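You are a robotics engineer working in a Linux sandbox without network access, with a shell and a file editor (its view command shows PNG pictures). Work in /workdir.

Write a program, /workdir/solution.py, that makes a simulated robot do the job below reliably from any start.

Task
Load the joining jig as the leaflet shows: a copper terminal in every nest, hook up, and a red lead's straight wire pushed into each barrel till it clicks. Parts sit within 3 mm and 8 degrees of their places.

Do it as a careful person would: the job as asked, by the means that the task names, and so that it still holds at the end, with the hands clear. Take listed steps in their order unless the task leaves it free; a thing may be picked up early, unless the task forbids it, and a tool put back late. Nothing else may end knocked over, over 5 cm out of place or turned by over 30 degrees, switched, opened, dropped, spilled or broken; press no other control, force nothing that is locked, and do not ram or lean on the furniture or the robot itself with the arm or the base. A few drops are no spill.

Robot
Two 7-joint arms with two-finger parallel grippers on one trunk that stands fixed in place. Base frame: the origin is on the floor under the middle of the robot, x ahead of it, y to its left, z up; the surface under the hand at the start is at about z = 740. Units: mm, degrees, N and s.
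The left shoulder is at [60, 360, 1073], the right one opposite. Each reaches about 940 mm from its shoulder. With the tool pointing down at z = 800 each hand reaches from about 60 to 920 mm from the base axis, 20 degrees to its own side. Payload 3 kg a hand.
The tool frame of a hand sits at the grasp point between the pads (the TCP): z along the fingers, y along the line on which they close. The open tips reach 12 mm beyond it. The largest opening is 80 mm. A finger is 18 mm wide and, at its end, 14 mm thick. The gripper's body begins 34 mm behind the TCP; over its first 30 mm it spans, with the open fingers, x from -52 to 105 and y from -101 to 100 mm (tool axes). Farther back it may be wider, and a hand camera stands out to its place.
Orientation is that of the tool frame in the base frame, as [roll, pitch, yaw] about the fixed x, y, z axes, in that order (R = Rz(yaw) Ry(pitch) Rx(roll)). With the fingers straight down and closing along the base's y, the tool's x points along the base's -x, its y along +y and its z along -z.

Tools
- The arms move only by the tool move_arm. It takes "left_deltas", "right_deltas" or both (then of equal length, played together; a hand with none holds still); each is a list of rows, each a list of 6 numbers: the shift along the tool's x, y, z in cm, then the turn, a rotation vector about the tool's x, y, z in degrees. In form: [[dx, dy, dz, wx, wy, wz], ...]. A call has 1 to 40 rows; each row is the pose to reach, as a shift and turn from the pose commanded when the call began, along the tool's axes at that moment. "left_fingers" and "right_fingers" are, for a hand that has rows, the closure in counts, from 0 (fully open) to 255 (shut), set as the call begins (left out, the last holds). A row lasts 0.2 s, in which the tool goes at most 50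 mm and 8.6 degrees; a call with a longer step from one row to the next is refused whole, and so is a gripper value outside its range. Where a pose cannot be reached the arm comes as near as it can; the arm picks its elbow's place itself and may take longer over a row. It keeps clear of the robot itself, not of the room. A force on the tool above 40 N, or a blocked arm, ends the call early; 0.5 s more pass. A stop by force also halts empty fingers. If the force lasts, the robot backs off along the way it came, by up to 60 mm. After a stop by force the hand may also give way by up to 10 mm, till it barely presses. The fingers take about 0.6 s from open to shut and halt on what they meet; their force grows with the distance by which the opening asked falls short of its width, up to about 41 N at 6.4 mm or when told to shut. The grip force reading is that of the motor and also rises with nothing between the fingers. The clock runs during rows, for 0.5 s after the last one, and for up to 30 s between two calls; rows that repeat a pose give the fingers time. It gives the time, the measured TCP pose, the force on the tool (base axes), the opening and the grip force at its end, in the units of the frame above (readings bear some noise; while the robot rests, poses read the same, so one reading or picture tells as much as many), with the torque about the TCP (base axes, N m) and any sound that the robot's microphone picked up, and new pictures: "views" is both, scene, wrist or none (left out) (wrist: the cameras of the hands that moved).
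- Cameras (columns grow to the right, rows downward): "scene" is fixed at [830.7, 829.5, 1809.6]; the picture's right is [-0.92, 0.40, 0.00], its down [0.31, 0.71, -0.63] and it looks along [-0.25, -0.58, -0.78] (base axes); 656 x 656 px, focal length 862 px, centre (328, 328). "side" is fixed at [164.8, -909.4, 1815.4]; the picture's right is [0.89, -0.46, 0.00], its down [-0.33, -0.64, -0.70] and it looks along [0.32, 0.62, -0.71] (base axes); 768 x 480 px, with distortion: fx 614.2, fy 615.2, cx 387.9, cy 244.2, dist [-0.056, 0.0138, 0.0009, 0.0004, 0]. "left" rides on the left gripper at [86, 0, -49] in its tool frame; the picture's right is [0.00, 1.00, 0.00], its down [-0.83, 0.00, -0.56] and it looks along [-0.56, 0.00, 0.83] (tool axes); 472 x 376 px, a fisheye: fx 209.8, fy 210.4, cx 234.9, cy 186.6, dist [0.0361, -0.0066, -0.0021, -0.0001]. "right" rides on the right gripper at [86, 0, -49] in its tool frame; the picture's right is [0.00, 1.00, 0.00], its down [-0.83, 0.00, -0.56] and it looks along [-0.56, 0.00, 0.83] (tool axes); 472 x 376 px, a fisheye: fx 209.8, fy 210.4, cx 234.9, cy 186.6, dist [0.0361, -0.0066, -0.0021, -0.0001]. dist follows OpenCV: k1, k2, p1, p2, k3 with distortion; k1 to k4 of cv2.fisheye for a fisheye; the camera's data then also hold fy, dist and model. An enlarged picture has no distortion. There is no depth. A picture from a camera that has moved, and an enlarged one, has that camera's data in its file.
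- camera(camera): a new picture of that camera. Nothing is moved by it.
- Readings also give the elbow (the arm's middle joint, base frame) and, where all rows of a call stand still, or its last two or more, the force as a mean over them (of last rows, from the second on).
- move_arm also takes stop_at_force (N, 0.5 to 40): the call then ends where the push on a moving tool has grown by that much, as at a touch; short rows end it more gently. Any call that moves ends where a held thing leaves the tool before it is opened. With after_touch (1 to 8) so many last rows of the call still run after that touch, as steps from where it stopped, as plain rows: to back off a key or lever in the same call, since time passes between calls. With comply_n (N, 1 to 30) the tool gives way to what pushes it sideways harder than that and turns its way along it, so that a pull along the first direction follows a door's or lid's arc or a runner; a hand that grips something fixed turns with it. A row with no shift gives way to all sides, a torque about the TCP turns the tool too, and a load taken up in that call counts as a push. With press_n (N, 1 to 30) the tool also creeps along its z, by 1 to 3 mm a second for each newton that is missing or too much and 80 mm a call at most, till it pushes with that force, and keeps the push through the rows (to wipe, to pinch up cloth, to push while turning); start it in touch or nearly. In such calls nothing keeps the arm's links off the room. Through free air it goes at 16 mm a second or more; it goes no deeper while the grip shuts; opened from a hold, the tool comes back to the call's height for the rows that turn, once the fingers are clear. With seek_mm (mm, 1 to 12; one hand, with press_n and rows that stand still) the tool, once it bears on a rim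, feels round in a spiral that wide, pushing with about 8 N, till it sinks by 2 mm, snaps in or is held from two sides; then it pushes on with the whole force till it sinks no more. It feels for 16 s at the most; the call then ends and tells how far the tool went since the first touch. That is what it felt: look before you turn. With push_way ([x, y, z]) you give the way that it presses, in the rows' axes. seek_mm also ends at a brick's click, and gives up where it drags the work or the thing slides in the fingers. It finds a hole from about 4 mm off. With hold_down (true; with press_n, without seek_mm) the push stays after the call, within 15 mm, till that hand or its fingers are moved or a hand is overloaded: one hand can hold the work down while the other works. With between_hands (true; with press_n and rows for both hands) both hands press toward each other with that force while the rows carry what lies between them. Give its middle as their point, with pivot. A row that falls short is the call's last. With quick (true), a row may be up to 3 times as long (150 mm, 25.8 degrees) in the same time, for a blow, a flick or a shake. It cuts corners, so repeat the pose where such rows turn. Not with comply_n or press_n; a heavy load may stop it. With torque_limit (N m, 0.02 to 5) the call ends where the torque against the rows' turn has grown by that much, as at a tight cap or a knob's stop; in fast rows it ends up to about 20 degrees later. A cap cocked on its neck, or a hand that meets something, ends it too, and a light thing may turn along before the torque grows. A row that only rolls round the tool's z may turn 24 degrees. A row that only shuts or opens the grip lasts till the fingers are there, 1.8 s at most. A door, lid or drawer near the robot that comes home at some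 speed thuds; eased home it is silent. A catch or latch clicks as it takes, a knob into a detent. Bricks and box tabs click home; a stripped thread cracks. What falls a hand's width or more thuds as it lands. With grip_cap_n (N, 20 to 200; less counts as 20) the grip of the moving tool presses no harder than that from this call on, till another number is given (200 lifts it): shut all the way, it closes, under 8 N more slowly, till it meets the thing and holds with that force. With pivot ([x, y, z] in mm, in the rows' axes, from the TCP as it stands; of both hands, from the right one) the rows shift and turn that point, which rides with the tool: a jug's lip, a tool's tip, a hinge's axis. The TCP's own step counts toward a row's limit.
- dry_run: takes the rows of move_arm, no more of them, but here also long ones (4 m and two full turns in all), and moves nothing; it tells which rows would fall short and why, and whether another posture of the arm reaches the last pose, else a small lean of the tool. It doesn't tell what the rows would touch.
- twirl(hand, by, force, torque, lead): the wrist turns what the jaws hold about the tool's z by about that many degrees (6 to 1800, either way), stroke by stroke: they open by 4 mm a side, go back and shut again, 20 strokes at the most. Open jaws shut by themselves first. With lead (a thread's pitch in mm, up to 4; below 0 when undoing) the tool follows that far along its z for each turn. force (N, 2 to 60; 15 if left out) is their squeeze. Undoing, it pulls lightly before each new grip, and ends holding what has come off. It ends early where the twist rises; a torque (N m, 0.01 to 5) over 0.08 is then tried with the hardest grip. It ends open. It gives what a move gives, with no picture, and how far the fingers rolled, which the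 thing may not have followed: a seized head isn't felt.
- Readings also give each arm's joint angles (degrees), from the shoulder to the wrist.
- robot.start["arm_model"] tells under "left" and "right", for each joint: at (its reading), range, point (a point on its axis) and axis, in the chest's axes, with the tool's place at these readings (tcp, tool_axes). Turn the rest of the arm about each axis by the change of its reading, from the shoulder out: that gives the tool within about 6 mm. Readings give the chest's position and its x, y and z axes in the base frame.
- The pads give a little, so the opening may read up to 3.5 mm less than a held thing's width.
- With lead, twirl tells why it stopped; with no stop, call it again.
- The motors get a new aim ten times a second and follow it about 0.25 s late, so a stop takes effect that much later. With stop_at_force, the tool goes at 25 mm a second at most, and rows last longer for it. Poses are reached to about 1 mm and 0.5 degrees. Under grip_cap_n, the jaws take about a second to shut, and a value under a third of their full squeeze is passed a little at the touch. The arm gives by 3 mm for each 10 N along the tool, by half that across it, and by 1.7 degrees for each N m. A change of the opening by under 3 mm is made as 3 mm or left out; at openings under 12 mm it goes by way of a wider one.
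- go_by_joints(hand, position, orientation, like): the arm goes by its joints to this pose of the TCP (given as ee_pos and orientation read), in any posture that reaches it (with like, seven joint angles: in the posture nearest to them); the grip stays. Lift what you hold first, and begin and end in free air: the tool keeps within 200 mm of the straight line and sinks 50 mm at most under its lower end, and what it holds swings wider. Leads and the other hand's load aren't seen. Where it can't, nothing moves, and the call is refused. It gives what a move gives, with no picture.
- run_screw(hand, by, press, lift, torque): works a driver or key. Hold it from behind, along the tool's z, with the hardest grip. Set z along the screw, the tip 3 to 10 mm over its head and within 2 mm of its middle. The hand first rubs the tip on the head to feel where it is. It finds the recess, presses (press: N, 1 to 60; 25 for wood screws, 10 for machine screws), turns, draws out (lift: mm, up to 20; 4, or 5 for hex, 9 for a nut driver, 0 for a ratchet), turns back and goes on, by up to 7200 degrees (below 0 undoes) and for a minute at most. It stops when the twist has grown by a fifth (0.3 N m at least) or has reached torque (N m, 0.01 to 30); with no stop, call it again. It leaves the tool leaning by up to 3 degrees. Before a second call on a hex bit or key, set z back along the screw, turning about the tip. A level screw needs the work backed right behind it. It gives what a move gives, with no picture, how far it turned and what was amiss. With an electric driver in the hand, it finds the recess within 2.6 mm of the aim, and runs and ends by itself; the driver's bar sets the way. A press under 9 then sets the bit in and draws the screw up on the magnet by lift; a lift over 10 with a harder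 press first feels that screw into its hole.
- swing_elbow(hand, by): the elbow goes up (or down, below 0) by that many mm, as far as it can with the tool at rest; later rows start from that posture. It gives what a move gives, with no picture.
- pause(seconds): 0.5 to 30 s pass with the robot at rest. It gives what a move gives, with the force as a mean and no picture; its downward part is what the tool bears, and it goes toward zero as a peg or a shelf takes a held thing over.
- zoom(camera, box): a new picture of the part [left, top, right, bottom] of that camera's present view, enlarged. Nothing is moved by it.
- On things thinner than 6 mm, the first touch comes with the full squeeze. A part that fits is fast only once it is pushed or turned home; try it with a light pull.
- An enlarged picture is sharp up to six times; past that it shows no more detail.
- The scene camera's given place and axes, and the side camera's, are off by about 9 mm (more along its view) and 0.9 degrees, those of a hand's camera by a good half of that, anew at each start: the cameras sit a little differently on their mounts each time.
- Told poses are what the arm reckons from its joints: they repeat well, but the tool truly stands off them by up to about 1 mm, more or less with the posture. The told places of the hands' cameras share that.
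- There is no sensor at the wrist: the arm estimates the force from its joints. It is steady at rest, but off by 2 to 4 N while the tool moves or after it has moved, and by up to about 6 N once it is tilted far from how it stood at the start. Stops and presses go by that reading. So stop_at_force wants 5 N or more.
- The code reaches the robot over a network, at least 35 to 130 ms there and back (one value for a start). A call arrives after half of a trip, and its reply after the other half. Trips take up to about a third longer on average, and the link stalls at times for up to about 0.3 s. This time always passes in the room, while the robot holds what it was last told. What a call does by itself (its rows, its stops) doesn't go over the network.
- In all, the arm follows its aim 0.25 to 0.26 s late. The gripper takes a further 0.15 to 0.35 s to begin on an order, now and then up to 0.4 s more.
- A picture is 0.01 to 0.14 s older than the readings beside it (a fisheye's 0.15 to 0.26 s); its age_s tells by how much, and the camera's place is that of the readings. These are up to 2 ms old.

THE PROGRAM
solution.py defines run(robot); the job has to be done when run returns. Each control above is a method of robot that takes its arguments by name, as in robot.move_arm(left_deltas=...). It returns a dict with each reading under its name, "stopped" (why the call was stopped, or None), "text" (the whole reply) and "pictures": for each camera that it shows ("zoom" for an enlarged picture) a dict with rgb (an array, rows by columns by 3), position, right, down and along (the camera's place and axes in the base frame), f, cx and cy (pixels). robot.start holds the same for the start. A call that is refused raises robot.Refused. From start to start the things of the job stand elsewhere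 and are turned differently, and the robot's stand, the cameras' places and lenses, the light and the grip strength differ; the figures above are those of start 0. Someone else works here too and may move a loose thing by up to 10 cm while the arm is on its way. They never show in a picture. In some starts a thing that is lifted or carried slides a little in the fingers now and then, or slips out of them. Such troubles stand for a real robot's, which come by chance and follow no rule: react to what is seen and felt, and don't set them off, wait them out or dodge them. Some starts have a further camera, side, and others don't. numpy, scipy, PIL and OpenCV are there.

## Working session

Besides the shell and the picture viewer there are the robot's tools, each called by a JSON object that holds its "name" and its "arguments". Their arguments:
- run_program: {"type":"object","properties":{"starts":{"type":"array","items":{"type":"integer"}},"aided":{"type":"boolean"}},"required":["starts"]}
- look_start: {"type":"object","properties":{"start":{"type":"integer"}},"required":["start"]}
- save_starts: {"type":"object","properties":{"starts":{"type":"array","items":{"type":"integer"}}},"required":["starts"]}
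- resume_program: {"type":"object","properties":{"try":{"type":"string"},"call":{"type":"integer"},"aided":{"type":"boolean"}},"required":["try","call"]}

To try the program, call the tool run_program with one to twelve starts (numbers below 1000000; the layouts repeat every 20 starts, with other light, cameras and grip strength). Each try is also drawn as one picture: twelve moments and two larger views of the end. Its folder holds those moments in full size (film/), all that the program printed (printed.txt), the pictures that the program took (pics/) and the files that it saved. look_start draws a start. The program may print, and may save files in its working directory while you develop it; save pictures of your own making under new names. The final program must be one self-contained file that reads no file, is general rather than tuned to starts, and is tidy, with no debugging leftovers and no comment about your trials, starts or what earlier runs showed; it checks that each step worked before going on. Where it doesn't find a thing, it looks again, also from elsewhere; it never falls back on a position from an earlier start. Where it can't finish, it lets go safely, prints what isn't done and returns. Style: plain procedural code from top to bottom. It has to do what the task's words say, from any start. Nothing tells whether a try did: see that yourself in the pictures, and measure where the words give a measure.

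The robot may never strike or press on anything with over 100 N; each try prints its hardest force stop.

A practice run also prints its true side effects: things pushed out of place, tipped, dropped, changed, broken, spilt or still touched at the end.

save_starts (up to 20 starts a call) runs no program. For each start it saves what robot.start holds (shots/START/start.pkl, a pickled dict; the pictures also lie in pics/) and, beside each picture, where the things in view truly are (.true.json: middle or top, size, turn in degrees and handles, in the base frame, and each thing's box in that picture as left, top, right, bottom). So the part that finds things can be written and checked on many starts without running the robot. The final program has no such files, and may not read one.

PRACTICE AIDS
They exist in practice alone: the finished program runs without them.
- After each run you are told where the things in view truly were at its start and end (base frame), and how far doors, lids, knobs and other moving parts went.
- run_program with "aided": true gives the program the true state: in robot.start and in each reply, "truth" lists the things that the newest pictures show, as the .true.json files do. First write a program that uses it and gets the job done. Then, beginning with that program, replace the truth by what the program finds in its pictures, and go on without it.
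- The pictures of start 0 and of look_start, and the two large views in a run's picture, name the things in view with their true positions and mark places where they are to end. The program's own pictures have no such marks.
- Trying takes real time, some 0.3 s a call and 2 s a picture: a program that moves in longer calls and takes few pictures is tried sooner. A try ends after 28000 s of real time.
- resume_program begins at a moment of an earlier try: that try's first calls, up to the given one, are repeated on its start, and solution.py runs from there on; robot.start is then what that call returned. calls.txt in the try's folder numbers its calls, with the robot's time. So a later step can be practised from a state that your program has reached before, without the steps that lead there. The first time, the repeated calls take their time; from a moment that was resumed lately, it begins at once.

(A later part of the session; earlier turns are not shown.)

```bash
cd /workdir && sed -n '113,228p;360,372p;460,468p' runs/011_start0/log.txt | cut -c1-260
```

```text
PLAN terminal 0 left [778. 309. 746.  31.   0.  -0.] direct {'point': (10.1, 0, 4.5), 'turn': 0, 'pitch': 0, 'roll': 0, 'opening': 24.5}
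  #67 t=78 l n=10 to [786.5 314.3 789.9  30.9  -0.    0. ] err [-0.5  0.3  0.1 -0.3  0.2  0.1] F [1.4, -0.8, -0.1] w 24.4 0.1 {'left_fingers': 177} 
  #68 picture 34
sight_part terminal [ 3.39  0.29  0.06  0.75 -0.17  0.04] roll -0.0 1.0 0.91
  #69 t=79 l n=2 to [789.2 316.4 777.   31.6  -0.    0. ] err [-0.3  0.5  0.2 -0.1  0.1 -0. ] F [0.4, 1.2, 1.1] w 24.4 0.1  
  #70 t=80 l n=4 to [789.2 316.4 760.   31.6  -0.    0. ] err [-0.1 -0.1 -0.5 -0.1  0.1 -0. ] F [1.1, 1.6, 0.5] w 24.4 0.0 {'stop_at_force': 9} 
  #71 t=82 l n=1 to [789.2 316.4 760.   31.6  -0.    0. ] err [-0.1 -0.1 -0.5 -0.1  0.1 -0. ] F [0.9, 1.3, 0.6] w 11.4 41.5 {'left_fingers': 255} 
  #72 t=85 l n=15 to [614.2 140.8 787.3   0.    0.   -0. ] err [-0.2 -0.4  0.6 -0.  -0.  -0.1] F [0.9, 1.0, -0.1] w 11.4 40.5  
  #73 picture 35
held terminal [-0.51  0.15 -0.53  0.72 -0.3   1.17] 0.93
local_jig 0 [ 0.43 -0.09  0.09  0.07  0.    0.13] 0.93
  #74 t=86 l n=2 to [615.2 140.8 778.9  -0.6   0.3  -1.1] err [-0.1 -0.1  0.4  0.1  0.1 -0. ] F [1.2, 0.9, -1.5] w 11.4 41.4  
  #75 t=88 l n=4 to [615.2 140.8 771.1  -0.6   0.3  -1.1] err [-0.3 -0.4 -0.1  0.1  0.1 -0. ] F [0.4, -0.4, -0.5] w 11.4 41.1 {'stop_at_force': 9} 
  #76 t=89 l n=1 to [615.2 140.8 771.1  -0.6   0.3  -1.1] err [-0.4 -0.5 -0.2  0.1  0.1 -0. ] F [0.4, -0.1, -0.2] w 21.4 0.0 {'left_fingers': 188} 
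  #77 t=90 l n=4 to [615.2 140.8 801.1  -0.6   0.3  -1.1] err [ 0.1 -0.1  0.4  0.1  0.1 -0. ] F [0.8, 1.0, 0.7] w 21.4 0.0  
  #78 picture 36
local_jig 0 [ 0.38 -0.51  0.22  0.04  0.15  0.1 ] 0.96
sits terminal 0 [-0.1   0.2  -0.17  0.08 -0.46 -1.78] 0.81 0.9
PLAN lead 0 right [ 670. -449.  747.   -5.   -0.    2.] direct {'point': (0, 0, 0), 'turn': 0, 'pitch': 0, 'roll': 0, 'opening': 24.5}
  #79 t=93 l n=12 to [ 380.   480.  1000.5    0.     0.     0. ] err [-0.6 -0.3 -0.2 -0.1  0.1 -0.1] F [1.2, 0.2, -0.9] w 21.4 0.0  
  #80 t=96 r n=10 to [ 669.8 -449.4  786.8   -5.3   -0.     0. ] err [-0.6  0.1 -0.1 -0.1  0.1  0. ] F [-0.5, 0.3, 2.1] w 24.6 0.1 {'right_fingers': 177} 
  #81 picture 37
sight_part lead [ 3.15 -1.71  0.08  0.18 -0.17 -1.79] roll 0.5 0.93 0.93
  #82 t=97 r n=2 to [ 672.7 -451.3  773.9   -5.1   -0.     0. ] err [-0.7 -0.2  0.2 -0.4  0.1  0. ] F [-0.1, -1.9, -1.5] w 24.6 0.1  
  #83 t=99 r n=4 to [ 672.7 -451.3  756.9   -5.1   -0.     0. ] err [-0.7 -0.1  0.2 -0.4  0.1  0. ] F [-0.5, -1.0, 1.1] w 24.6 0.0 {'stop_at_force': 9} 
  #84 t=100 r n=1 to [ 672.7 -451.3  756.9   -5.1   -0.     0. ] err [-0.8 -0.2  0.3  0.1  0.1  0. ] F [0.9, 0.8, 1.2] w 11.7 41.2 {'right_fingers': 255} 
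  #85 t=104 r n=20 to [544.7 139.  784.6  -0.1   0.4  -0.3] err [-0.5 -0.9  0.3  0.  -0.   0.2] F [-0.7, 1.9, 1.1] w 11.7 41.0  
  #86 picture 38
held lead [-0.44 -0.69  0.29  1.81 -1.68 -0.42] 0.89
local_jig 0 [-0.59 -0.56 -0.91 -0.02  0.01  0.14] 0.89
  #87 t=106 r n=3 to [544.8 139.  773.5  -1.9   2.1   0.2] err [-0.1 -0.5  0.5  0.   0.3 -0.1] F [0.8, -1.4, 1.2] w 11.7 40.8  
  #88 t=107 r n=4 to [544.8 139.  766.5  -1.9   2.1   0.2] err [-0.2  0.7  1.5  0.   0.1  0. ] F [0.5, 1.0, 3.7] w 11.7 41.1 {'stop_at_force': 9} 
TROUBLE lead 0 the lead did not go down between the rails of station 1
  #89 t=108 r n=4 to [544.7 139.7 798.   -1.9   2.2   0.2] err [ 0.1 -0.4 -1.2 -0.   0.2 -0.1] F [0.0, -0.3, -1.9] w 11.7 40.6  
  #90 t=110 r n=4 to [454.5 119.8 795.1  -1.9   2.    0. ] err [-0.9 -0.9 -1.5 -0.2 -0.1  0.1] F [0.3, 0.6, -0.2] w 11.7 40.8  
  #91 t=111 r n=2 to [454.5 119.8 795.1  -1.9   2.    0. ] err [ 0.4  0.2 -0.2 -0.2 -0.1  0.1] F [0.5, -0.9, 0.1] w 11.7 40.5  
  #92 picture 39
held lead [-0.76 -0.17  0.11 -1.44  1.85 -0.45] 0.92
  #93 t=112 r n=2 to [454.5 119.8 767.3  -1.9   2.    0. ] err [ 0.3 -0.3  0.5 -0.2 -0.1  0.1] F [-0.2, -0.3, 0.5] w 11.7 41.2  
  #94 t=113 r n=3 to [454.5 119.8 757.3  -1.9   2.    0. ] err [ 0.8  0.3  0.  -0.2 -0.1  0.1] F [0.5, 0.5, 0.6] w 11.7 41.2 {'stop_at_force': 7} stopped in row 3 (right hand): the force on the tool changed by as much as was asked; the commanded pose now lies 
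  #95 t=114 r n=1 to [455.3 120.1 757.3  -2.1   1.9   0.1] err [-0.1 -0.  -0.   0.  -0.  -0. ] F [0.5, 0.4, 0.7] w 24.8 0.1 {'right_fingers': 177} 
  #96 t=115 r n=4 to [455.3 120.1 787.3  -2.1   1.9   0.1] err [-0.2 -0.3  0.3  0.  -0.  -0. ] F [1.2, -0.3, 0.1] w 24.8 0.1  
  #97 picture 40
sight_part lead [ 0.38  0.02  0.09 -0.86 -0.18 -2.57] roll -2.6 0.87 0.94
PLAN lead 0 right [ 596. -416.  747.  -38.   -0.    1.] direct {'point': (0, 0, 0), 'turn': 0, 'pitch': 0, 'roll': 0, 'opening': 24.5}
  #98 t=119 r n=14 to [ 596.3 -415.5  786.9  -37.8   -0.     0. ] err [-0.2  0.1  0.6 -0.   0.2  0. ] F [0.9, 0.1, -0.2] w 24.8 0.2 {'right_fingers': 177} 
  #99 picture 41
sight_part lead [ 1.28 -0.61  0.1   0.54 -0.21 -1.45] roll -0.9 0.96 0.96
  #100 t=120 r n=2 to [ 597.  -416.8  774.   -37.2   -0.     0. ] err [ 0.5  0.2  0.6 -0.1  0.2  0. ] F [-0.7, -0.1, 0.3] w 24.8 0.1  
  #101 t=122 r n=4 to [ 597.  -416.8  757.   -37.2   -0.     0. ] err [-0.1  0.6  1.1 -0.1  0.2  0. ] F [-0.3, 0.1, 0.1] w 24.8 0.1 {'stop_at_force': 9} 
  #102 t=123 r n=1 to [ 597.  -416.8  757.   -37.2   -0.     0. ] err [-0.2  0.7  1.1 -0.1  0.2  0. ] F [-0.2, 0.1, 0.1] w 11.7 40.6 {'right_fingers': 255} 
  #103 t=127 r n=19 to [545.4 138.7 785.5  -0.1   0.6   1.1] err [-0.7 -0.1  0.1 -0.2 -0.1  0.2] F [-0.4, -0.7, -0.7] w 11.7 40.8  
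  #104 picture 42
held lead [-0.34 -0.53  0.16  1.42 -0.63 -0.27] 0.85
local_jig 0 [-0.52 -0.39 -1.17 -0.04  0.01  0.13] 0.92
  #105 t=128 r n=3 to [545.3 138.8 774.3  -1.6   1.3   1.5] err [-0.1 -0.1  0.4 -0.  -0.   0.1] F [0.4, 0.4, 1.0] w 11.7 40.5  
  #106 t=130 r n=4 to [545.3 138.8 767.3  -1.6   1.3   1.5] err [-0.1  0.7  1.4 -0.  -0.1  0.1] F [0.0, 0.3, 4.6] w 11.7 40.6 {'stop_at_force': 9} 
TROUBLE lead 0 the lead did not go down between the rails of station 1
  #107 t=131 r n=4 to [545.3 139.4 798.7  -1.6   1.2   1.6] err [-0.3 -0.5 -1.2 -0.   0.1 -0. ] F [-0.5, -0.1, 0.8] w 11.7 41.1  
  #108 t=133 r n=5 to [374.9 139.5 796.2  -1.5   1.    2. ] err [-0.4 -0.6 -0.5  0.3  0.1 -0.2] F [-0.8, 0.3, 0.1] w 11.7 40.7  
  #109 picture 43
held lead [ 0.06 -0.49 -0.24 -0.82  0.46 -0.38] 0.88
  #110 t=134 r n=2 to [374.9 139.5 768.3  -1.5   1.    2. ] err [-0.2 -0.5 -0.8  0.3  0.1 -0.2] F [-0.3, 0.7, 1.1] w 11.7 41.0  
  #111 t=135 r n=3 to [374.9 139.5 758.3  -1.5   1.    2. ] err [-0.5 -1.   0.2  0.3  0.1 -0.2] F [0.0, -0.9, 1.6] w 11.7 40.6 {'stop_at_force': 7} stopped in row 3 (right hand): the force on the tool changed by as much as was asked; the commanded pose now lie
  #112 t=136 r n=1 to [374.4 138.5 758.5  -1.2   1.1   1.8] err [ 0.  -0.  -0.1 -0.  -0.  -0. ] F [0.1, -0.9, 1.6] w 24.8 0.1 {'right_fingers': 177} 
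  #113 t=137 r n=4 to [374.4 138.5 788.5  -1.2   1.1   1.8] err [ 0.1 -0.  -0.2 -0.  -0.  -0. ] F [0.7, 0.3, -1.8] w 24.8 0.1  
  #114 picture 44
sight_part lead [ 0.48  0.69  0.09 -1.08 -0.21 -4.07] roll -4.1 0.96 0.95
PLAN lead 0 right [ 676. -339.  747.  -18.   -0.    1.] direct {'point': (0, 0, 0), 'turn': 0, 'pitch': 0, 'roll': 0, 'opening': 24.5}
  #115 t=141 r n=14 to [ 676.  -339.2  786.8  -17.8   -0.     0. ] err [-0.2 -0.   0.1  0.   0.1 -0. ] F [0.4, 1.1, 0.3] w 24.8 0.0 {'right_fingers': 177} 
  #116 picture 45
sight_part lead [ 1.38 -0.75  0.1   0.8  -0.2  -2.52] roll -1.4 0.96 0.94
  #117 t=142 r n=2 to [ 677.1 -340.3  773.9  -17.    -0.     0. ] err [ 0.1 -0.3  0.5  0.  -0.  -0.1] F [0.2, 0.0, -0.4] w 24.8 0.1  
  #118 t=143 r n=4 to [ 677.1 -340.3  756.9  -17.    -0.     0. ] err [ 0.2 -0.2 -0.2  0.  -0.  -0.1] F [-0.6, -1.3, 1.7] w 24.8 0.1 {'stop_at_force': 9} 
  #119 t=145 r n=1 to [ 677.1 -340.3  756.9  -17.    -0.     0. ] err [ 0.2 -0.2 -0.   0.  -0.  -0.1] F [-0.9, -1.2, 2.0] w 11.7 41.2 {'right_fingers': 255} 
  #120 t=149 r n=20 to [545.7 138.6 784.3  -0.1   0.4   1.5] err [ 0.5  0.1 -0.3  0.  -0.2 -0. ] F [0.0, 0.4, 0.7] w 11.7 40.6  
  #121 picture 46
held lead [-0.08 -0.42  0.13  1.28 -0.36  0.34] 0.83
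local_jig 0 [-0.56 -0.34 -1.11 -0.02  0.03  0.14] 0.91
  #122 t=150 r n=3 to [545.3 138.8 773.2  -1.4   0.8   1.3] err [ 0.6  0.4 -0.4 -0.  -0.1 -0.1] F [0.8, 0.3, 0.0] w 11.7 40.8  
  #123 t=152 r n=4 to [545.3 138.8 766.2  -1.4   0.8   1.3] err [ 0.6  0.4  1.3 -0.  -0.1 -0.1] F [0.4, 1.1, 2.6] w 11.7 40.8 {'stop_at_force': 9} 
TROUBLE lead 0 the lead did not go down between the rails of station 1
  #124 t=153 r n=4 to [545.9 139.1 797.5  -1.4   0.7   1.2] err [-0.3 -0.6 -1.9 -0.   0.1 -0. ] F [0.4, 1.3, -0.6] w 11.7 40.9  
  #125 t=155 r n=5 to [454.9  39.4 794.9  -1.4   1.    1. ] err [-0.  -1.  -1.3 -0.1  0.1  0.2] F [-0.9, 0.3, 0.3] w 11.7 40.6  
  #126 t=156 r n=2 to [454.9  39.4 794.9  -1.4   1.    1. ] err [-0.6  0.5 -0.5 -0.   0.1  0.2] F [1.1, -0.4, 0.0] w 11.7 41.1  
  #127 picture 47
held lead [-0.18 -0.41  0.13 -1.13  0.37  0.15] 0.88
  #128 t=157 r n=2 to [454.9  39.4 766.9  -1.4   1.    1. ] err [-0.2  0.6 -0.2 -0.  -0.2 -0.2] F [1.9, -0.5, 0.9] w 11.7 40.7  
  #129 t=158 r n=3 to [454.9  39.4 756.9  -1.4   1.    1. ] err [-0.3  0.3  0.  -0.  -0.2 -0.1] F [0.4, -0.5, 0.6] w 11.7 40.8 {'stop_at_force': 7} stopped in row 3 (right hand): the force on the tool changed by as much as was asked; the commanded pose now lie
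  #130 t=159 r n=1 to [454.6  39.7 757.   -1.4   0.8   0.9] err [-0.  0.  0. -0.  0. -0.] F [0.4, -0.4, 0.4] w 24.8 0.1 {'right_fingers': 177} 
  #131 t=160 r n=4 to [454.6  39.7 787.   -1.4   0.8   0.9] err [-0.3 -0.2 -0.1 -0.   0.  -0. ] F [-0.5, 0.8, 0.3] w 24.8 0.1  
  #132 picture 48
sight_part lead [ 0.27  0.27  0.08 -1.02 -0.18 -3.66] roll -3.7 0.9 0.94
PLAN lead 0 right [ 496. -410.  747.    1.   -0.    1.] direct {'point': (0, 0, 0), 'turn': 0, 'pitch': 0, 'roll': 0, 'opening': 24.5}
  #133 t=164 r n=12 to [ 495.8 -409.7  786.9    1.2   -0.     0. ] err [-0.7 -0.6  0.7 -0.2  0.1 -0.2] F [0.6, 0.2, 1.0] w 24.8 0.0 {'right_fingers': 177} 
  #134 picture 49
sight_part lead [ 0.71 -1.14  0.09  0.26 -0.21 -0.26] roll 0.4 0.96 0.95
  #135 t=165 r n=2 to [ 496.6 -410.8  773.9    1.4   -0.     0. ] err [-0.3  0.4  0.7  0.2  0.1 -0.2] F [0.4, 2.1, 1.8] w 24.8 0.0  
  #136 t=166 r n=4 to [ 496.6 -410.8  756.9    1.4   -0.     0. ] err [-0.1 -0.1  1.3  0.2  0.1 -0.2] F [1.1, 0.4, 1.4] w 24.8 0.0 {'stop_at_force': 9} 
  #137 t=168 r n=1 to [ 496.6 -410.8  756.9    1.4   -0.     0. ] err [ 0.  -0.1  1.3  0.2  0.1 -0.2] F [1.1, 0.4, 1.5] w 11.7 40.6 {'right_fingers': 255} 
  #138 t=172 r n=19 to [545.5 139.  785.6  -0.1   0.2  -0.4] err [-0.5 -0.5 -0.3 -0.1 -0.1 -0.1] F [-0.4, 0.5, 0.8] w 11.7 41.3  
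  #139 picture 50
held lead [-0.27 -0.56  0.13  1.45 -0.41 -0.46] 0.87
local_jig 0 [-0.56 -0.43 -0.96 -0.03  0.04  0.16] 0.91
  #140 t=173 r n=3 to [545.3 139.  774.6  -1.6   0.7   0.2] err [ 0.5  0.1  0.1  0.  -0.   0.1] F [-0.4, 0.5, 0.9] w 11.7 40.9  
  #141 t=175 r n=4 to [545.3 139.  767.6  -1.6   0.7   0.2] err [ 0.4  0.6  0.7  0.2 -0.1  0.2] F [0.8, 1.9, 1.1] w 11.7 41.0 {'stop_at_force': 9} 
  #142 t=176 r n=6 to [560.3 139.  767.7  -1.6   0.7   0.2] err [-0.4  0.8  0.5  0.1 -0.   0.1] F [-2.2, 1.4, 3.0] w 11.7 40.8 {'stop_at_force': 14} 
  #143 t=178 r n=4 to [564.8 138.9 767.7  -1.6   0.7   0.2] err [-2.6  1.   0.8  0.2  0.1 -0. ] F [-6.5, 1.1, 3.7] w 11.7 41.0   heard: snap
push 1.5 -1.02 4.3 True
  #144 t=179 r n=2 to [562.6 139.  767.7  -1.6   0.7   0.2] err [-0.4  0.9  0.7  0.3  0.   0.2] F [-2.6, 4.0, 2.3] w 11.7 41.3  
  #145 t=180 r n=1 to [562.6 139.  767.7  -1.6   0.7   0.2] err [-0.3  0.7  0.7  0.4  0.   0.2] F [-1.2, 1.3, -0.6] w 21.8 0.1 {'right_fingers': 188} 
  #146 t=181 r n=4 to [562.6 139.  797.7  -1.6   0.7   0.2] err [ 0.3 -0.5 -0.2 -0.1 -0.   0.2] F [0.0, -0.3, 0.6] w 21.8 0.0  
  #147 picture 51
local_jig 0 [-0.44  0.14 -1.06 -0.01  0.07  0.12] 0.97
sits lead 0 [-0.61 -0.39  0.27  0.08  0.01 -2.66] 0.91 0.91
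PLAN terminal 1 left [785. 226. 746. -26.   0.   0.] direct {'point': (10.1, 0, 4.5), 'turn': 0, 'pitch': 0, 'roll': 0, 'opening': 24.5}
  #238 t=297 l n=14 to [615.  -99.1 787.2   0.    0.1  -0.4] err [ 0.3 -0.2  0.1 -0.2 -0.3 -0.1] F [0.9, 0.5, -0.6] w 11.4 40.9  
  #239 picture 76
held terminal [-0.52  0.2  -0.46 -0.66 -0.15  0.58] 0.93
local_jig 6 [ 0.37 -0.24 -0.22 -0.03  0.09  0.05] 0.94
  #240 t=298 l n=2 to [616.  -99.5 778.4   0.7   0.4  -0.9] err [ 0.5  0.1  0.6  0.  -0.3 -0.4] F [1.2, 0.7, 0.4] w 11.4 40.8  
  #241 t=299 l n=4 to [616.  -99.5 770.6   0.7   0.4  -0.9] err [-0.3 -0.3  2.   0.  -0.3 -0.4] F [-2.5, 0.5, 2.8] w 11.4 41.1 {'stop_at_force': 9} 
TROUBLE terminal 6 the terminal did not go down into nest 7
  #242 t=301 l n=4 to [615.7 -99.8 802.6   0.7   0.1  -1.3] err [ 0.6 -0.1 -1.7 -0.  -0.   0. ] F [-0.5, 0.3, -0.8] w 11.4 40.8  
  #243 t=302 l n=5 to [ 465.2 -100.9  798.     0.5   -0.    -1. ] err [ 0.8 -0.3 -0.6  0.2  0.2  0. ] F [0.3, -0.6, -1.0] w 11.4 40.9  
  #244 picture 77
held terminal [ 0.57  0.02 -0.46 -0.04  1.11 -0.23] 0.99
  #245 t=303 l n=2 to [ 465.2 -100.9  770.4    0.5   -0.    -1. ] err [ 0.5  0.4 -0.7  0.2  0.2  0. ] F [0.2, 0.6, -0.7] w 11.4 40.7  
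  #246 t=304 l n=3 to [ 465.2 -100.9  760.4    0.5   -0.    -1. ] err [ 0.5  0.  -1.1  0.2  0.2  0. ] F [0.3, -0.7, 1.1] w 11.4 40.9 {'stop_at_force': 7} 
  #309 t=378 r n=8 to [ 614.3 -181.3  788.4   -0.1   -0.1   -0. ] err [-0.3 -0.  -0.2 -0.1  0.1  0. ] F [0.4, 0.0, -2.2] w 11.2 41.5  
  #310 picture 93
held terminal [-0.18 -0.27 -0.08  0.46 -0.53 -0.75] 0.92
local_jig 8 [ 0.31  0.22  0.56 -0.08  0.12 -0.1 ] 0.97
  #311 t=379 r n=2 to [ 615.  -180.9  779.9   -0.7    0.5    0.6] err [-0.7  0.1  0.2 -0.  -0.1  0. ] F [1.0, -0.8, 0.7] w 11.2 41.0  
  #312 t=380 r n=4 to [ 615.  -180.9  772.1   -0.7    0.5    0.6] err [-0.1  0.3  1.3 -0.  -0.   0. ] F [0.6, 1.4, 1.0] w 11.2 41.4 {'stop_at_force': 9} 
TROUBLE terminal 8 the terminal did not go down into nest 9
  #313 t=381 r n=4 to [ 614.9 -180.6  803.4   -0.7    0.5    0.6] err [-0.2  0.2 -0.5  0.  -0.1 -0. ] F [1.2, -0.1, -0.7] w 11.2 41.1  
  #314 t=383 r n=5 to [ 464.1 -180.8  799.    -0.6   -0.     1. ] err [-0.2  0.  -0.7 -0.2  0.1 -0.2] F [-0.5, 1.1, 0.8] w 11.2 41.2  
```

```bash
cd /workdir && grep -n -v '^  #' runs/011_start0/log.txt | sed -n 261,400p | cut -c1-150
```

```text
837:sight_part lead [ 0.02  0.24  0.08 -0.44 -0.14 -0.29] roll 3.2 0.96 0.93
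843:held lead [-0.74 -0.43  0.25  1.14 -1.2  -0.27] 0.9
844:local_jig 5 [-0.24 -0.17 -0.55 -0.08  0.04  0.06] 0.94
849:push 1.5 -1.3 6.0 False
851:push 3.0 -0.6 6.8 True
856:local_jig 5 [-0.1  -0.1  -0.41 -0.02  0.09  0.05] 0.97
857:sits lead 5 [-0.88 -0.2   0.37  0.35  0.59 -3.8 ] 0.95 0.91
858:PLAN lead 6 right [ 454. -138.  747.   -1.   -0.  -12.] relay {'point': (0, 0, 0), 'turn': 0, 'pitch': 0, 'roll': -7, 'opening': 24.5}
861:sight_part lead [ 0.3   0.03  0.09  0.4  -0.22 -1.97] roll -14.4 0.96 0.95
867:held lead [-1.24 -0.63 -0.07 -0.18 -1.02  0.67] 0.9
873:sight_part lead [ 0.24 -1.55  0.08  0.33 -0.2  15.28] roll 15.3 0.9 0.92
874:PLAN lead 6 right [455.  15. 747.  -0.  -0.  28.] relay {'point': (3.8, 0, 0), 'turn': 90, 'pitch': 0, 'roll': 0, 'opening': 71.5}
877:sight_part lead [-0.08  1.84  0.12 -0.71  0.02  1.01] roll 29.2 1.0 0.98
883:held lead [-0.91 -0.94  0.72  0.01 -6.18 -0.13] 0.96
889:sight_part lead [-0.44  1.43  0.08 -0.5   0.03 -2.28] roll -2.3 0.91 0.96
890:PLAN lead 6 right [ 374. -100.  747.   -1.    0.   -2.] direct {'point': (0, 0, 0), 'turn': 0, 'pitch': 0, 'roll': 0, 'opening': 24.5}
893:sight_part lead [ 0.43 -2.1   0.09  1.43 -0.2   0.75] roll -1.5 0.95 0.94
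899:held lead [-0.87 -0.51  0.19  1.36 -2.15 -0.01] 0.87
900:local_jig 6 [-0.5  -0.01 -0.69 -0.03  0.04  0.04] 0.94
903:TROUBLE lead 6 the lead did not go down between the rails of station 7
907:held lead [-0.16 -0.36 -0.02 -0.78  1.46  1.01] 0.87
913:sight_part lead [ 0.91  0.65  0.08 -1.08 -0.16 -5.74] roll -5.7 0.96 0.93
914:PLAN lead 6 right [ 375. -100.  747.   -2.   -0.   -6.] relay {'point': (0, 0, 0), 'turn': 0, 'pitch': 0, 'roll': 0, 'opening': 24.5}
917:sight_part lead [ 0.14 -0.09  0.1   0.13 -0.24 -0.83] roll -6.6 0.98 0.94
923:held lead [-1.01 -0.77 -0.04  0.37 -1.16  1.35] 0.87
929:sight_part lead [ 1.01  0.79  0.08 -0.73 -0.17 -2.07] roll -2.1 0.96 0.94
930:PLAN lead 6 right [ 374. -101.  747.   -1.   -0.   -2.] direct {'point': (0, 0, 0), 'turn': 0, 'pitch': 0, 'roll': 0, 'opening': 24.5}
933:sight_part lead [-0.04 -0.07  0.08  0.28 -0.17  0.47] roll -1.6 0.97 0.94
939:held lead [-0.62 -0.64  0.19  1.97 -1.35 -0.23] 0.86
940:local_jig 6 [-0.05 -0.71 -0.39 -0.09  0.06  0.03] 0.93
943:TROUBLE lead 6 the lead did not go down between the rails of station 7
947:held lead [ 0.06 -0.46 -0.15 -1.13  0.91  0.28] 0.88
953:sight_part lead [ 0.48  0.55  0.09 -1.11 -0.19 -3.95] roll -3.9 0.96 0.94
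954:PLAN lead 6 right [ 375. -101.  747.   -3.   -0.   -4.] direct {'point': (0, 0, 0), 'turn': 0, 'pitch': 0, 'roll': 0, 'opening': 24.5}
957:sight_part lead [-0.69  0.26  0.1  -0.02 -0.25 -1.06] roll -5.0 0.96 0.95
963:held lead [-0.09 -0.57  0.13  1.31 -0.47  0.96] 0.81
964:local_jig 6 [-0.05 -0.47 -0.5  -0.09  0.07  0.05] 0.92
969:push 1.5 -0.89 7.8 True
974:local_jig 6 [-0.05 -0.02 -0.42 -0.04  0.07  0.01] 0.96
975:sits lead 6 [-0.62  0.21  0.29 -0.34 -0.16 -2.24] 0.93 0.91
976:PLAN lead 7 right [ 452. -143.  747.    0.   -0.   15.] relay {'point': (0, 0, 0), 'turn': 0, 'pitch': 0, 'roll': 7, 'opening': 24.5}
979:sight_part lead [-0.14  0.16  0.09 -0.05 -0.2   1.3 ] roll 16.6 0.93 0.94
985:held lead [-0.26 -0.65  0.2   0.49  0.28 -1.87] 0.86
991:sight_part lead [ 1.13 -0.51  0.06 -0.76 -0.07 -0.46] roll -0.5 0.88 0.92
992:PLAN lead 7 right [ 455. -142.  747.   -1.   -0.   -0.] direct {'point': (0, 0, 0), 'turn': 0, 'pitch': 0, 'roll': 0, 'opening': 24.5}
995:sight_part lead [-0.61  0.01  0.1   0.23 -0.22 -1.69] roll -2.2 0.95 0.94
1001:held lead [-0.49 -0.42  0.14  1.31 -0.72  0.59] 0.84
1002:local_jig 7 [-0.25 -0.36 -0.55 -0.06  0.09  0.08] 0.94
1005:TROUBLE lead 7 the lead did not go down between the rails of station 8
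1009:held lead [-0.33 -0.22  0.13 -0.85  0.6   0.14] 0.86
1015:sight_part lead [ 0.69 -0.1   0.09 -1.07 -0.22 -3.18] roll -3.2 0.96 0.94
1016:PLAN lead 7 right [ 454. -142.  747.   -2.   -0.   -3.] direct {'point': (0, 0, 0), 'turn': 0, 'pitch': 0, 'roll': 0, 'opening': 24.5}
1019:sight_part lead [-0.42  0.04  0.09  0.23 -0.24 -1.3 ] roll -4.5 0.96 0.94
1025:held lead [ 0.22 -0.71  0.3   2.13 -1.53  0.67] 0.84
1026:local_jig 7 [ 0.01 -0.16 -0.16 -0.08  0.07  0.05] 0.95
1029:TROUBLE lead 7 the lead did not go down between the rails of station 8
1034:held lead [-0.54 -0.19 -0.03 -1.18  1.51  0.29] 0.85
1040:sight_part lead [ 1.12  0.52  0.08 -1.55 -0.16 -4.55] roll -4.6 0.95 0.93
1041:PLAN lead 7 right [ 454. -140.  747.   -3.   -0.   -5.] direct {'point': (0, 0, 0), 'turn': 0, 'pitch': 0, 'roll': 0, 'opening': 24.5}
1044:sight_part lead [-0.11  0.16  0.09  0.3  -0.23 -0.84] roll -5.4 0.97 0.94
1050:held lead [-1.21 -0.59  0.03  1.24 -0.06  0.71] 0.84
1051:TROUBLE lead 7 the lead has moved in the fingers
1055:held lead [ 0.49 -0.16  0.06 -0.58 -0.53  0.91] 0.86
1061:sight_part lead [ 0.62 -2.21  0.08 -0.36 -0.17 24.89] roll 24.9 0.92 0.92
1062:PLAN lead 7 right [454. -64. 747.  -1.  -0.  22.] relay {'point': (3.8, 0, 0), 'turn': 90, 'pitch': 0, 'roll': 0, 'opening': 71.5}
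1065:sight_part lead [-0.31  2.31  0.11 -1.28  0.04 -0.7 ] roll 21.7 0.99 0.97
1071:held lead [-1.72 -0.67  0.74  0.67 -8.57 -1.99] 0.96
1077:gone lead [ 454.  -222.8  746.9    0.9   -0.     0. ]
1082:recognise lead [ 453.4 -216.2  747.7    2.2   -0.1  -41.5] 0.92 0.87
1083:PLAN lead 7 left [ 453. -216.  748.    2.   -0.  -42.] relay {'point': (3.8, 0, 0), 'turn': -90, 'pitch': -10, 'roll': 0, 'opening': 71.5}
1087:sight_part lead [-0.28  1.23  0.11  1.19  0.03 -2.84] roll -44.4 0.94 0.98
1093:held lead [-1.05  0.45  0.08  0.34 -0.86 -1.15] 0.92
1099:sight_part lead [-0.42 -0.92  0.06  1.24 -0.01 -9.3 ] roll -9.3 0.99 0.97
1100:PLAN lead 7 left [456. -61. 747.   2.  -0.  -9.] relay {'point': (0, 0, 0), 'turn': 0, 'pitch': 0, 'roll': 0, 'opening': 24.5}
1103:sight_part lead [ 0.4   1.01  0.06 -0.93 -0.14  2.  ] roll -7.3 0.92 0.93
1109:held lead [ 0.09  0.05  0.01  0.07 -0.96  1.49] 0.85
1115:sight_part lead [ 0.13  1.12  0.08 -1.3  -0.15 -2.64] roll -2.6 0.93 0.94
1116:PLAN lead 7 right [ 455. -220.  747.   -1.   -0.   -3.] direct {'point': (0, 0, 0), 'turn': 0, 'pitch': 0, 'roll': 0, 'opening': 24.5}
1121:sight_part lead [ 0.06 -0.99  0.08  0.94 -0.18  1.91] roll -0.7 0.97 0.94
1127:held lead [ 0.2  -0.58  0.11  1.64  1.9  -0.76] 0.84
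1128:local_jig 7 [ 0.54 -0.62 -0.49 -0.04  0.12  0.06] 0.95
1133:push 1.5 -1.07 5.9 True
1138:local_jig 7 [ 0.19  0.17  0.44 -0.01  0.1   0.04] 0.97
1139:sits lead 7 [-0.79 -0.07  0.31 -0.43  1.44 -7.31] 0.96 0.91
1140:PLAN lead 8 right [ 455. -144.  747.   -1.   -0.   25.] relay {'point': (3.8, 0, 0), 'turn': 90, 'pitch': 0, 'roll': 0, 'opening': 71.5}
1143:sight_part lead [-0.09  1.66  0.12 -1.18  0.02 -2.65] roll 22.2 1.0 0.97
1149:held lead [-1.75 -0.62  0.74  0.85 -9.13 -1.97] 0.9
1155:sight_part lead [-0.66  3.65  0.04  1.63  0.02 -0.14] roll -0.1 0.83 0.96
1156:PLAN lead 8 right [ 453. -179.  747.    3.    0.   -0.] direct {'point': (0, 0, 0), 'turn': 0, 'pitch': 0, 'roll': 0, 'opening': 24.5}
1159:sight_part lead [  0.58  -1.71   0.1    0.71  -0.18 -16.02] roll -16.2 0.98 0.95
1160:PLAN lead 8 right [ 454. -180.  747.    3.   -0.  -16.] relay {'point': (0, 0, 0), 'turn': 0, 'pitch': 0, 'roll': -7, 'opening': 24.5}
1163:sight_part lead [ 0.31  0.34  0.1   0.19 -0.21 -0.43] roll -16.6 0.96 0.94
1169:held lead [-1.32 -0.96 -0.12  0.   -0.94 -0.23] 0.92
1175:sight_part lead [ 0.34 -2.75  0.1   0.47 -0.25 30.66] roll 30.7 0.97 0.93
1176:PLAN lead 8 right [ 453. -185.  747.    0.   -0.   31.] relay {'point': (3.8, 0, 0), 'turn': 90, 'pitch': 0, 'roll': 0, 'opening': 71.5}
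1179:sight_part lead [ 0.33  1.74  0.14 -1.18  0.03 -8.52] roll 22.1 1.0 0.97
1185:held lead [-0.69 -0.52  0.66  0.42 -7.44 -1.71] 0.93
1191:sight_part lead [-0.06  0.62  0.07  0.28  0.01 11.2 ] roll 11.2 0.91 0.97
1192:PLAN lead 8 right [ 454. -181.  747.    1.    0.   11.] relay {'point': (0, 0, 0), 'turn': 0, 'pitch': 0, 'roll': 7, 'opening': 24.5}
1195:sight_part lead [  0.34  -1.38   0.09   0.62  -0.24 -12.12] roll -0.9 0.96 0.94
1201:held lead [-0.3  -0.97  0.18  0.45 -0.03 -2.38] 0.86
1210:recognise lead [ 453.4 -188.1  747.6   -0.5   -0.2   37.2] 0.97 0.92
1211:PLAN lead 8 right [ 453. -188.  748.   -0.   -0.   37.] relay {'point': (3.8, 0, 0), 'turn': 90, 'pitch': 0, 'roll': 0, 'opening': 71.5}
1214:sight_part lead [ 0.31  0.76  0.12 -0.56  0.05 -4.17] roll 33.1 1.0 0.98
1220:held lead [-0.63 -0.79  0.29  0.06 -3.48 -0.67] 0.94
1226:sight_part lead [-0.25  0.44  0.1   0.11  0.03 -1.25] roll -1.2 1.0 0.97
1227:PLAN lead 8 right [ 455. -202.  747.    0.    0.   -1.] direct {'point': (0, 0, 0), 'turn': 0, 'pitch': 0, 'roll': 0, 'opening': 24.5}
1230:sight_part lead [-0.84 -1.46  0.09  0.7  -0.21 -1.23] roll -2.5 0.95 0.95
1236:held lead [-0.04 -0.52  0.11  1.42  0.06  0.09] 0.84
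1237:local_jig 8 [-0.14 -0.21  0.17 -0.24  0.07 -0.  ] 0.95
1242:push 1.5 -1.3 5.7 False
1244:push 3.0 -0.7 6.9 True
1249:local_jig 8 [ 0.08 -0.03 -0.12 -0.04  0.14 -0.03] 0.98
1250:sits lead 8 [-0.84 -0.27  0.22 -0.07  0.73 -4.49] 0.93 0.91
1253:local_jig 8 [ 0.3   0.49 -0.    0.18  0.06  0.03] 0.85
1254:sits terminal 8 [0.82 1.31 0.06 0.83 1.34 0.78] 0.75 0.87
1255:sits lead 8 [-0.24  1.46  0.35 -1.84 -3.31 -3.21] 0.84 0.82
1258:local_jig 7 [ 0.32  1.32 -0.21  0.25  0.03  0.11] 0.81
1259:sits terminal 7 [0.86 0.39 0.1  1.37 1.32 5.53] 0.87 0.89
1260:sits lead 7 [-0.06  1.01  0.08 -2.45 -3.54 -4.7 ] 0.84 0.86
1263:local_jig 6 [ 0.15  1.44 -0.42 -0.02  0.15 -0.07] 0.95
1264:sits terminal 6 [0.67 0.05 0.12 1.68 0.91 3.2 ] 0.91 0.89
1265:sits lead 6 [-0.18  0.52  0.02 -1.84 -2.68  2.  ] 0.97 0.9
1268:local_jig 5 [ 0.15  1.03 -0.65  0.06  0.03 -0.01] 0.77
1269:sits terminal 5 [0.77 0.74 0.08 1.91 1.33 4.04] 0.89 0.88
1270:sits lead 5 [-0.1   0.87  0.19 -2.17 -3.62 -1.14] 0.83 0.83
1273:local_jig 4 [ 0.62  0.8  -0.78 -0.09  0.18 -0.08] 0.96
1274:sits terminal 4 [ 0.69 -0.07  0.05  1.78  0.99  3.87] 0.89 0.88
1275:sits lead 4 [-0.13  0.06  0.07 -2.16 -3.44 -0.21] 0.84 0.87
1278:local_jig 3 [-0.88  1.24 -0.52  0.02  0.17 -0.06] 0.97
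1279:sits terminal 3 [ 0.77 -0.09  0.05  1.85  1.11  4.31] 0.89 0.89
1280:sits lead 3 [-0.12  0.1   0.05 -2.27 -3.72 -1.6 ] 0.84 0.86
1283:local_jig 2 [-0.35  0.63 -0.43  0.31  0.11  0.15] 0.76
1284:sits terminal 2 [0.61 1.41 0.13 1.34 1.75 3.01] 0.9 0.88
1285:sits lead 2 [-0.42  1.56  0.36 -3.26 -1.96 -2.59] 0.76 0.86
1288:local_jig 1 [-0.77  1.48 -0.76  0.28  0.15  0.14] 0.87
1289:sits terminal 1 [0.59 0.32 0.1  1.45 1.5  3.41] 0.89 0.89
1290:sits lead 1 [-0.32  1.04  0.08 -2.53 -3.01  0.08] 0.97 0.9
1293:local_jig 0 [-1.05  1.39 -0.11 -0.25  0.06  0.07] 0.89
1294:sits terminal 0 [ 0.09  0.12 -0.03  2.98  2.41  4.14] 0.9 0.89
```

```bash
cd /workdir && sed -n '1294,1345p' runs/011_start0/log.txt | cut -c1-330; grep -c TROUBLE runs/011_start0/log.txt; grep TROUBLE runs/011_start0/log.txt | cut -d' ' -f4- | sort | uniq -c | sort -rn | head -20
```

```text
sits terminal 0 [ 0.09  0.12 -0.03  2.98  2.41  4.14] 0.9 0.89
sits lead 0 [-0.43 -0.11  0.1  -1.52 -2.88 -3.22] 0.86 0.86
  #895 t=1030 r n=16 to [ 380.  -480.  1000.5    0.     0.     0. ] err [ 0.5 -0.3  1.5  0.1  0.1 -0.3] F [0.1, 1.3, -1.5] w 80.0 0.0  
  #896 t=1032 l n=9 to [479.9 138.7 965.    0.    0.    0. ] err [ 0.2  0.3 -0.8  0.1  0.1 -0.1] F [0.7, -0.7, -0.9] w 79.5 0.0 {'left_fingers': 0} 
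  #897 picture 235
  #898 t=1035 l n=9 to [576.9  74.9 855.3 -55.    0.    0. ] err [ 0.   1.  -0.4  0.1  0.1  0. ] F [0.3, 0.2, 0.2] w 79.5 0.0 {'left_fingers': 0} 
  #899 picture 236
  #900 t=1038 l n=11 to [568.7  52.3 855.3  15.    0.    0. ] err [ 1.1  0.6 -0.3  0.   0.1 -0.1] F [1.2, -0.6, -0.7] w 79.5 0.0 {'left_fingers': 0} 
  #901 picture 237
recognise lead [562.7  59.9 758.2   0.1  -0.5 -83.9] 0.85 0.73
  #902 t=1042 l n=11 to [ 603.1 -173.2  855.3  -55.     0.     0. ] err [-0.5  1.9 -1.1  0.   0.3 -0.2] F [0.7, 0.3, -0.8] w 79.5 0.0 {'left_fingers': 0} 
  #903 t=1043 l n=2 to [ 603.1 -173.2  855.3  -55.     0.     0. ] err [ 0.5  0.1 -0.4  0.1 -0.1 -0. ] F [0.6, -0.1, -0.1] w 79.5 0.0  
  #904 picture 238
  #905 t=1046 l n=11 to [ 595.  -195.8  855.3   15.     0.     0. ] err [ 0.5 -0.7  1.1  0.1 -0.3 -0.1] F [1.0, 0.2, 0.5] w 79.5 0.1 {'left_fingers': 0} 
  #906 picture 239
recognise terminal [ 604.8 -180.4  757.3   -0.5   -3.7   -0.5] 0.88 0.78
  #907 t=1050 l n=11 to [610.3  -7.7 855.3 -55.    0.    0. ] err [ 0.4 -0.2 -0.2  0.2 -0.3  0. ] F [0.2, -0.7, -0.8] w 79.5 0.1 {'left_fingers': 0} 
  #908 picture 240
  #909 t=1053 l n=11 to [602.1 -30.3 855.3  15.    0.    0. ] err [-0.2 -0.6  0.2  0.3 -0.1 -0.1] F [1.6, 0.6, 0.8] w 79.5 0.1 {'left_fingers': 0} 
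  #910 picture 241
recognise terminal [604.1 -19.9 757.7   0.3   0.2   0.2] 0.9 0.89
  #911 t=1057 l n=11 to [610.7 -49.4 855.3 -55.    0.    0. ] err [ 0.4  0.1  0.5  0.1 -0.   0.3] F [1.1, -0.6, -0.2] w 79.5 0.0 {'left_fingers': 0} 
  #912 picture 242
  #913 t=1060 l n=11 to [602.5 -72.  855.3  15.    0.    0. ] err [ 0.3 -0.5  0.4  0.2 -0.2 -0. ] F [0.8, 0.2, -0.8] w 79.5 0.1 {'left_fingers': 0} 
  #914 picture 243
recognise terminal [604.2 -60.  757.5  -0.3   0.6  -0.5] 0.9 0.9
  #915 t=1063 l n=11 to [611.7  33.7 855.3 -55.    0.    0. ] err [-0.3 -0.7  0.4  0.1 -0.3  0.3] F [0.2, 0.1, -1.1] w 79.5 0.0 {'left_fingers': 0} 
  #916 picture 244
  #917 t=1066 l n=12 to [603.6  11.1 855.3  15.    0.    0. ] err [-0.1  0.2  0.   0.2 -0.1 -0.3] F [0.6, 0.0, -0.6] w 79.5 0.1 {'left_fingers': 0} 
  #918 picture 245
recognise terminal [604.6  20.2 758.8   0.5  -4.5   2.3] 0.9 0.72
  #919 t=1070 l n=12 to [ 611.1 -132.6  855.3  -55.     0.     0. ] err [ 0.4  0.5 -0.2  0.2  0.1  0.3] F [0.5, 0.4, 0.7] w 79.5 0.1 {'left_fingers': 0} 
  #920 picture 246
  #921 t=1074 l n=12 to [ 603.  -155.2  855.3   15.     0.     0. ] err [ 0.5 -0.3  0.4  0.  -0.2  0. ] F [0.9, 0.4, 0.0] w 79.5 0.1 {'left_fingers': 0} 
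  #922 picture 247
recognise terminal [ 604.  -139.9  757.9    0.3   -1.9    2.9] 0.89 0.89
  #923 t=1078 l n=12 to [612.5 157.2 855.3 -55.    0.    0. ] err [-0.8 -0.7  0.  -0.1 -0.3  0.4] F [-0.1, -0.3, -0.3] w 79.5 0.0 {'left_fingers': 0} 
  #924 picture 248
  #925 t=1081 l n=12 to [604.3 134.6 855.3  15.    0.    0. ] err [-0.1  0.4  0.5  0.2 -0.5 -0.1] F [0.1, 0.2, -0.1] w 79.5 0.0 {'left_fingers': 0} 
  #926 picture 249
recognise terminal [605.3 139.6 757.7  -0.2  -4.1   0.9] 0.9 0.79
  #927 t=1085 l n=11 to [611.7  75.1 855.3 -55.    0.    0. ] err [-0.4 -0.4  0.1  0.3 -0.1  0.3] F [0.6, -1.2, 0.3] w 79.5 0.0 {'left_fingers': 0} 
  #928 picture 250
  #929 t=1088 l n=12 to [603.6  52.5 855.3  15.    0.    0. ] err [-0.4  0.2  0.1  0.  -0.3  0. ] F [0.1, -1.2, 0.4] w 79.5 0.0 {'left_fingers': 0} 
  #930 picture 251
recognise terminal [604.6  59.6 758.3  -0.5  -4.6   1.1] 0.89 0.72
  #931 t=1091 l n=6 to [470.3  -0.1 965.    0.    0.    0. ] err [-0.9  0.  -0.3  0.4 -0.2 -0.1] F [0.4, -0.7, -0.9] w 79.5 0.1 {'left_fingers': 0} 
  #932 picture 252
  #933 t=1093 l n=9 to [ 553.5 -168.1  855.3  -55.     0.     0. ] err [ 0.5  0.1 -0.7  0.2 -0.1 -0. ] F [-0.1, 0.3, -0.5] w 79.5 0.1 {'left_fingers': 0} 
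  #934 picture 253
  #935 t=1096 l n=11 to [ 545.3 -190.7  855.3   15.     0.     0. ] err [ 0.3 -0.2  0.3  0.1 -0.3 -0.2] F [1.7, 0.5, 0.4] w 79.5 0.1 {'left_fingers': 0} 
  #936 picture 254
130
     96 the left arm did not reach its goal
     16 no clear spot was found for a terminal
      3 the lead did not go down between the rails of station 4
      3 the lead did not go down between the rails of station 1
      2 the terminal has moved in the fingers
      2 the lead did not go down between the rails of station 8
      2 the lead did not go down between the rails of station 7
      2 the lead did not go down between the rails of station 3
      1 the terminal did not go down into nest 9
      1 the terminal did not go down into nest 7
      1 the lead has moved in the fingers
      1 the lead did not go down between the rails of station 6
```

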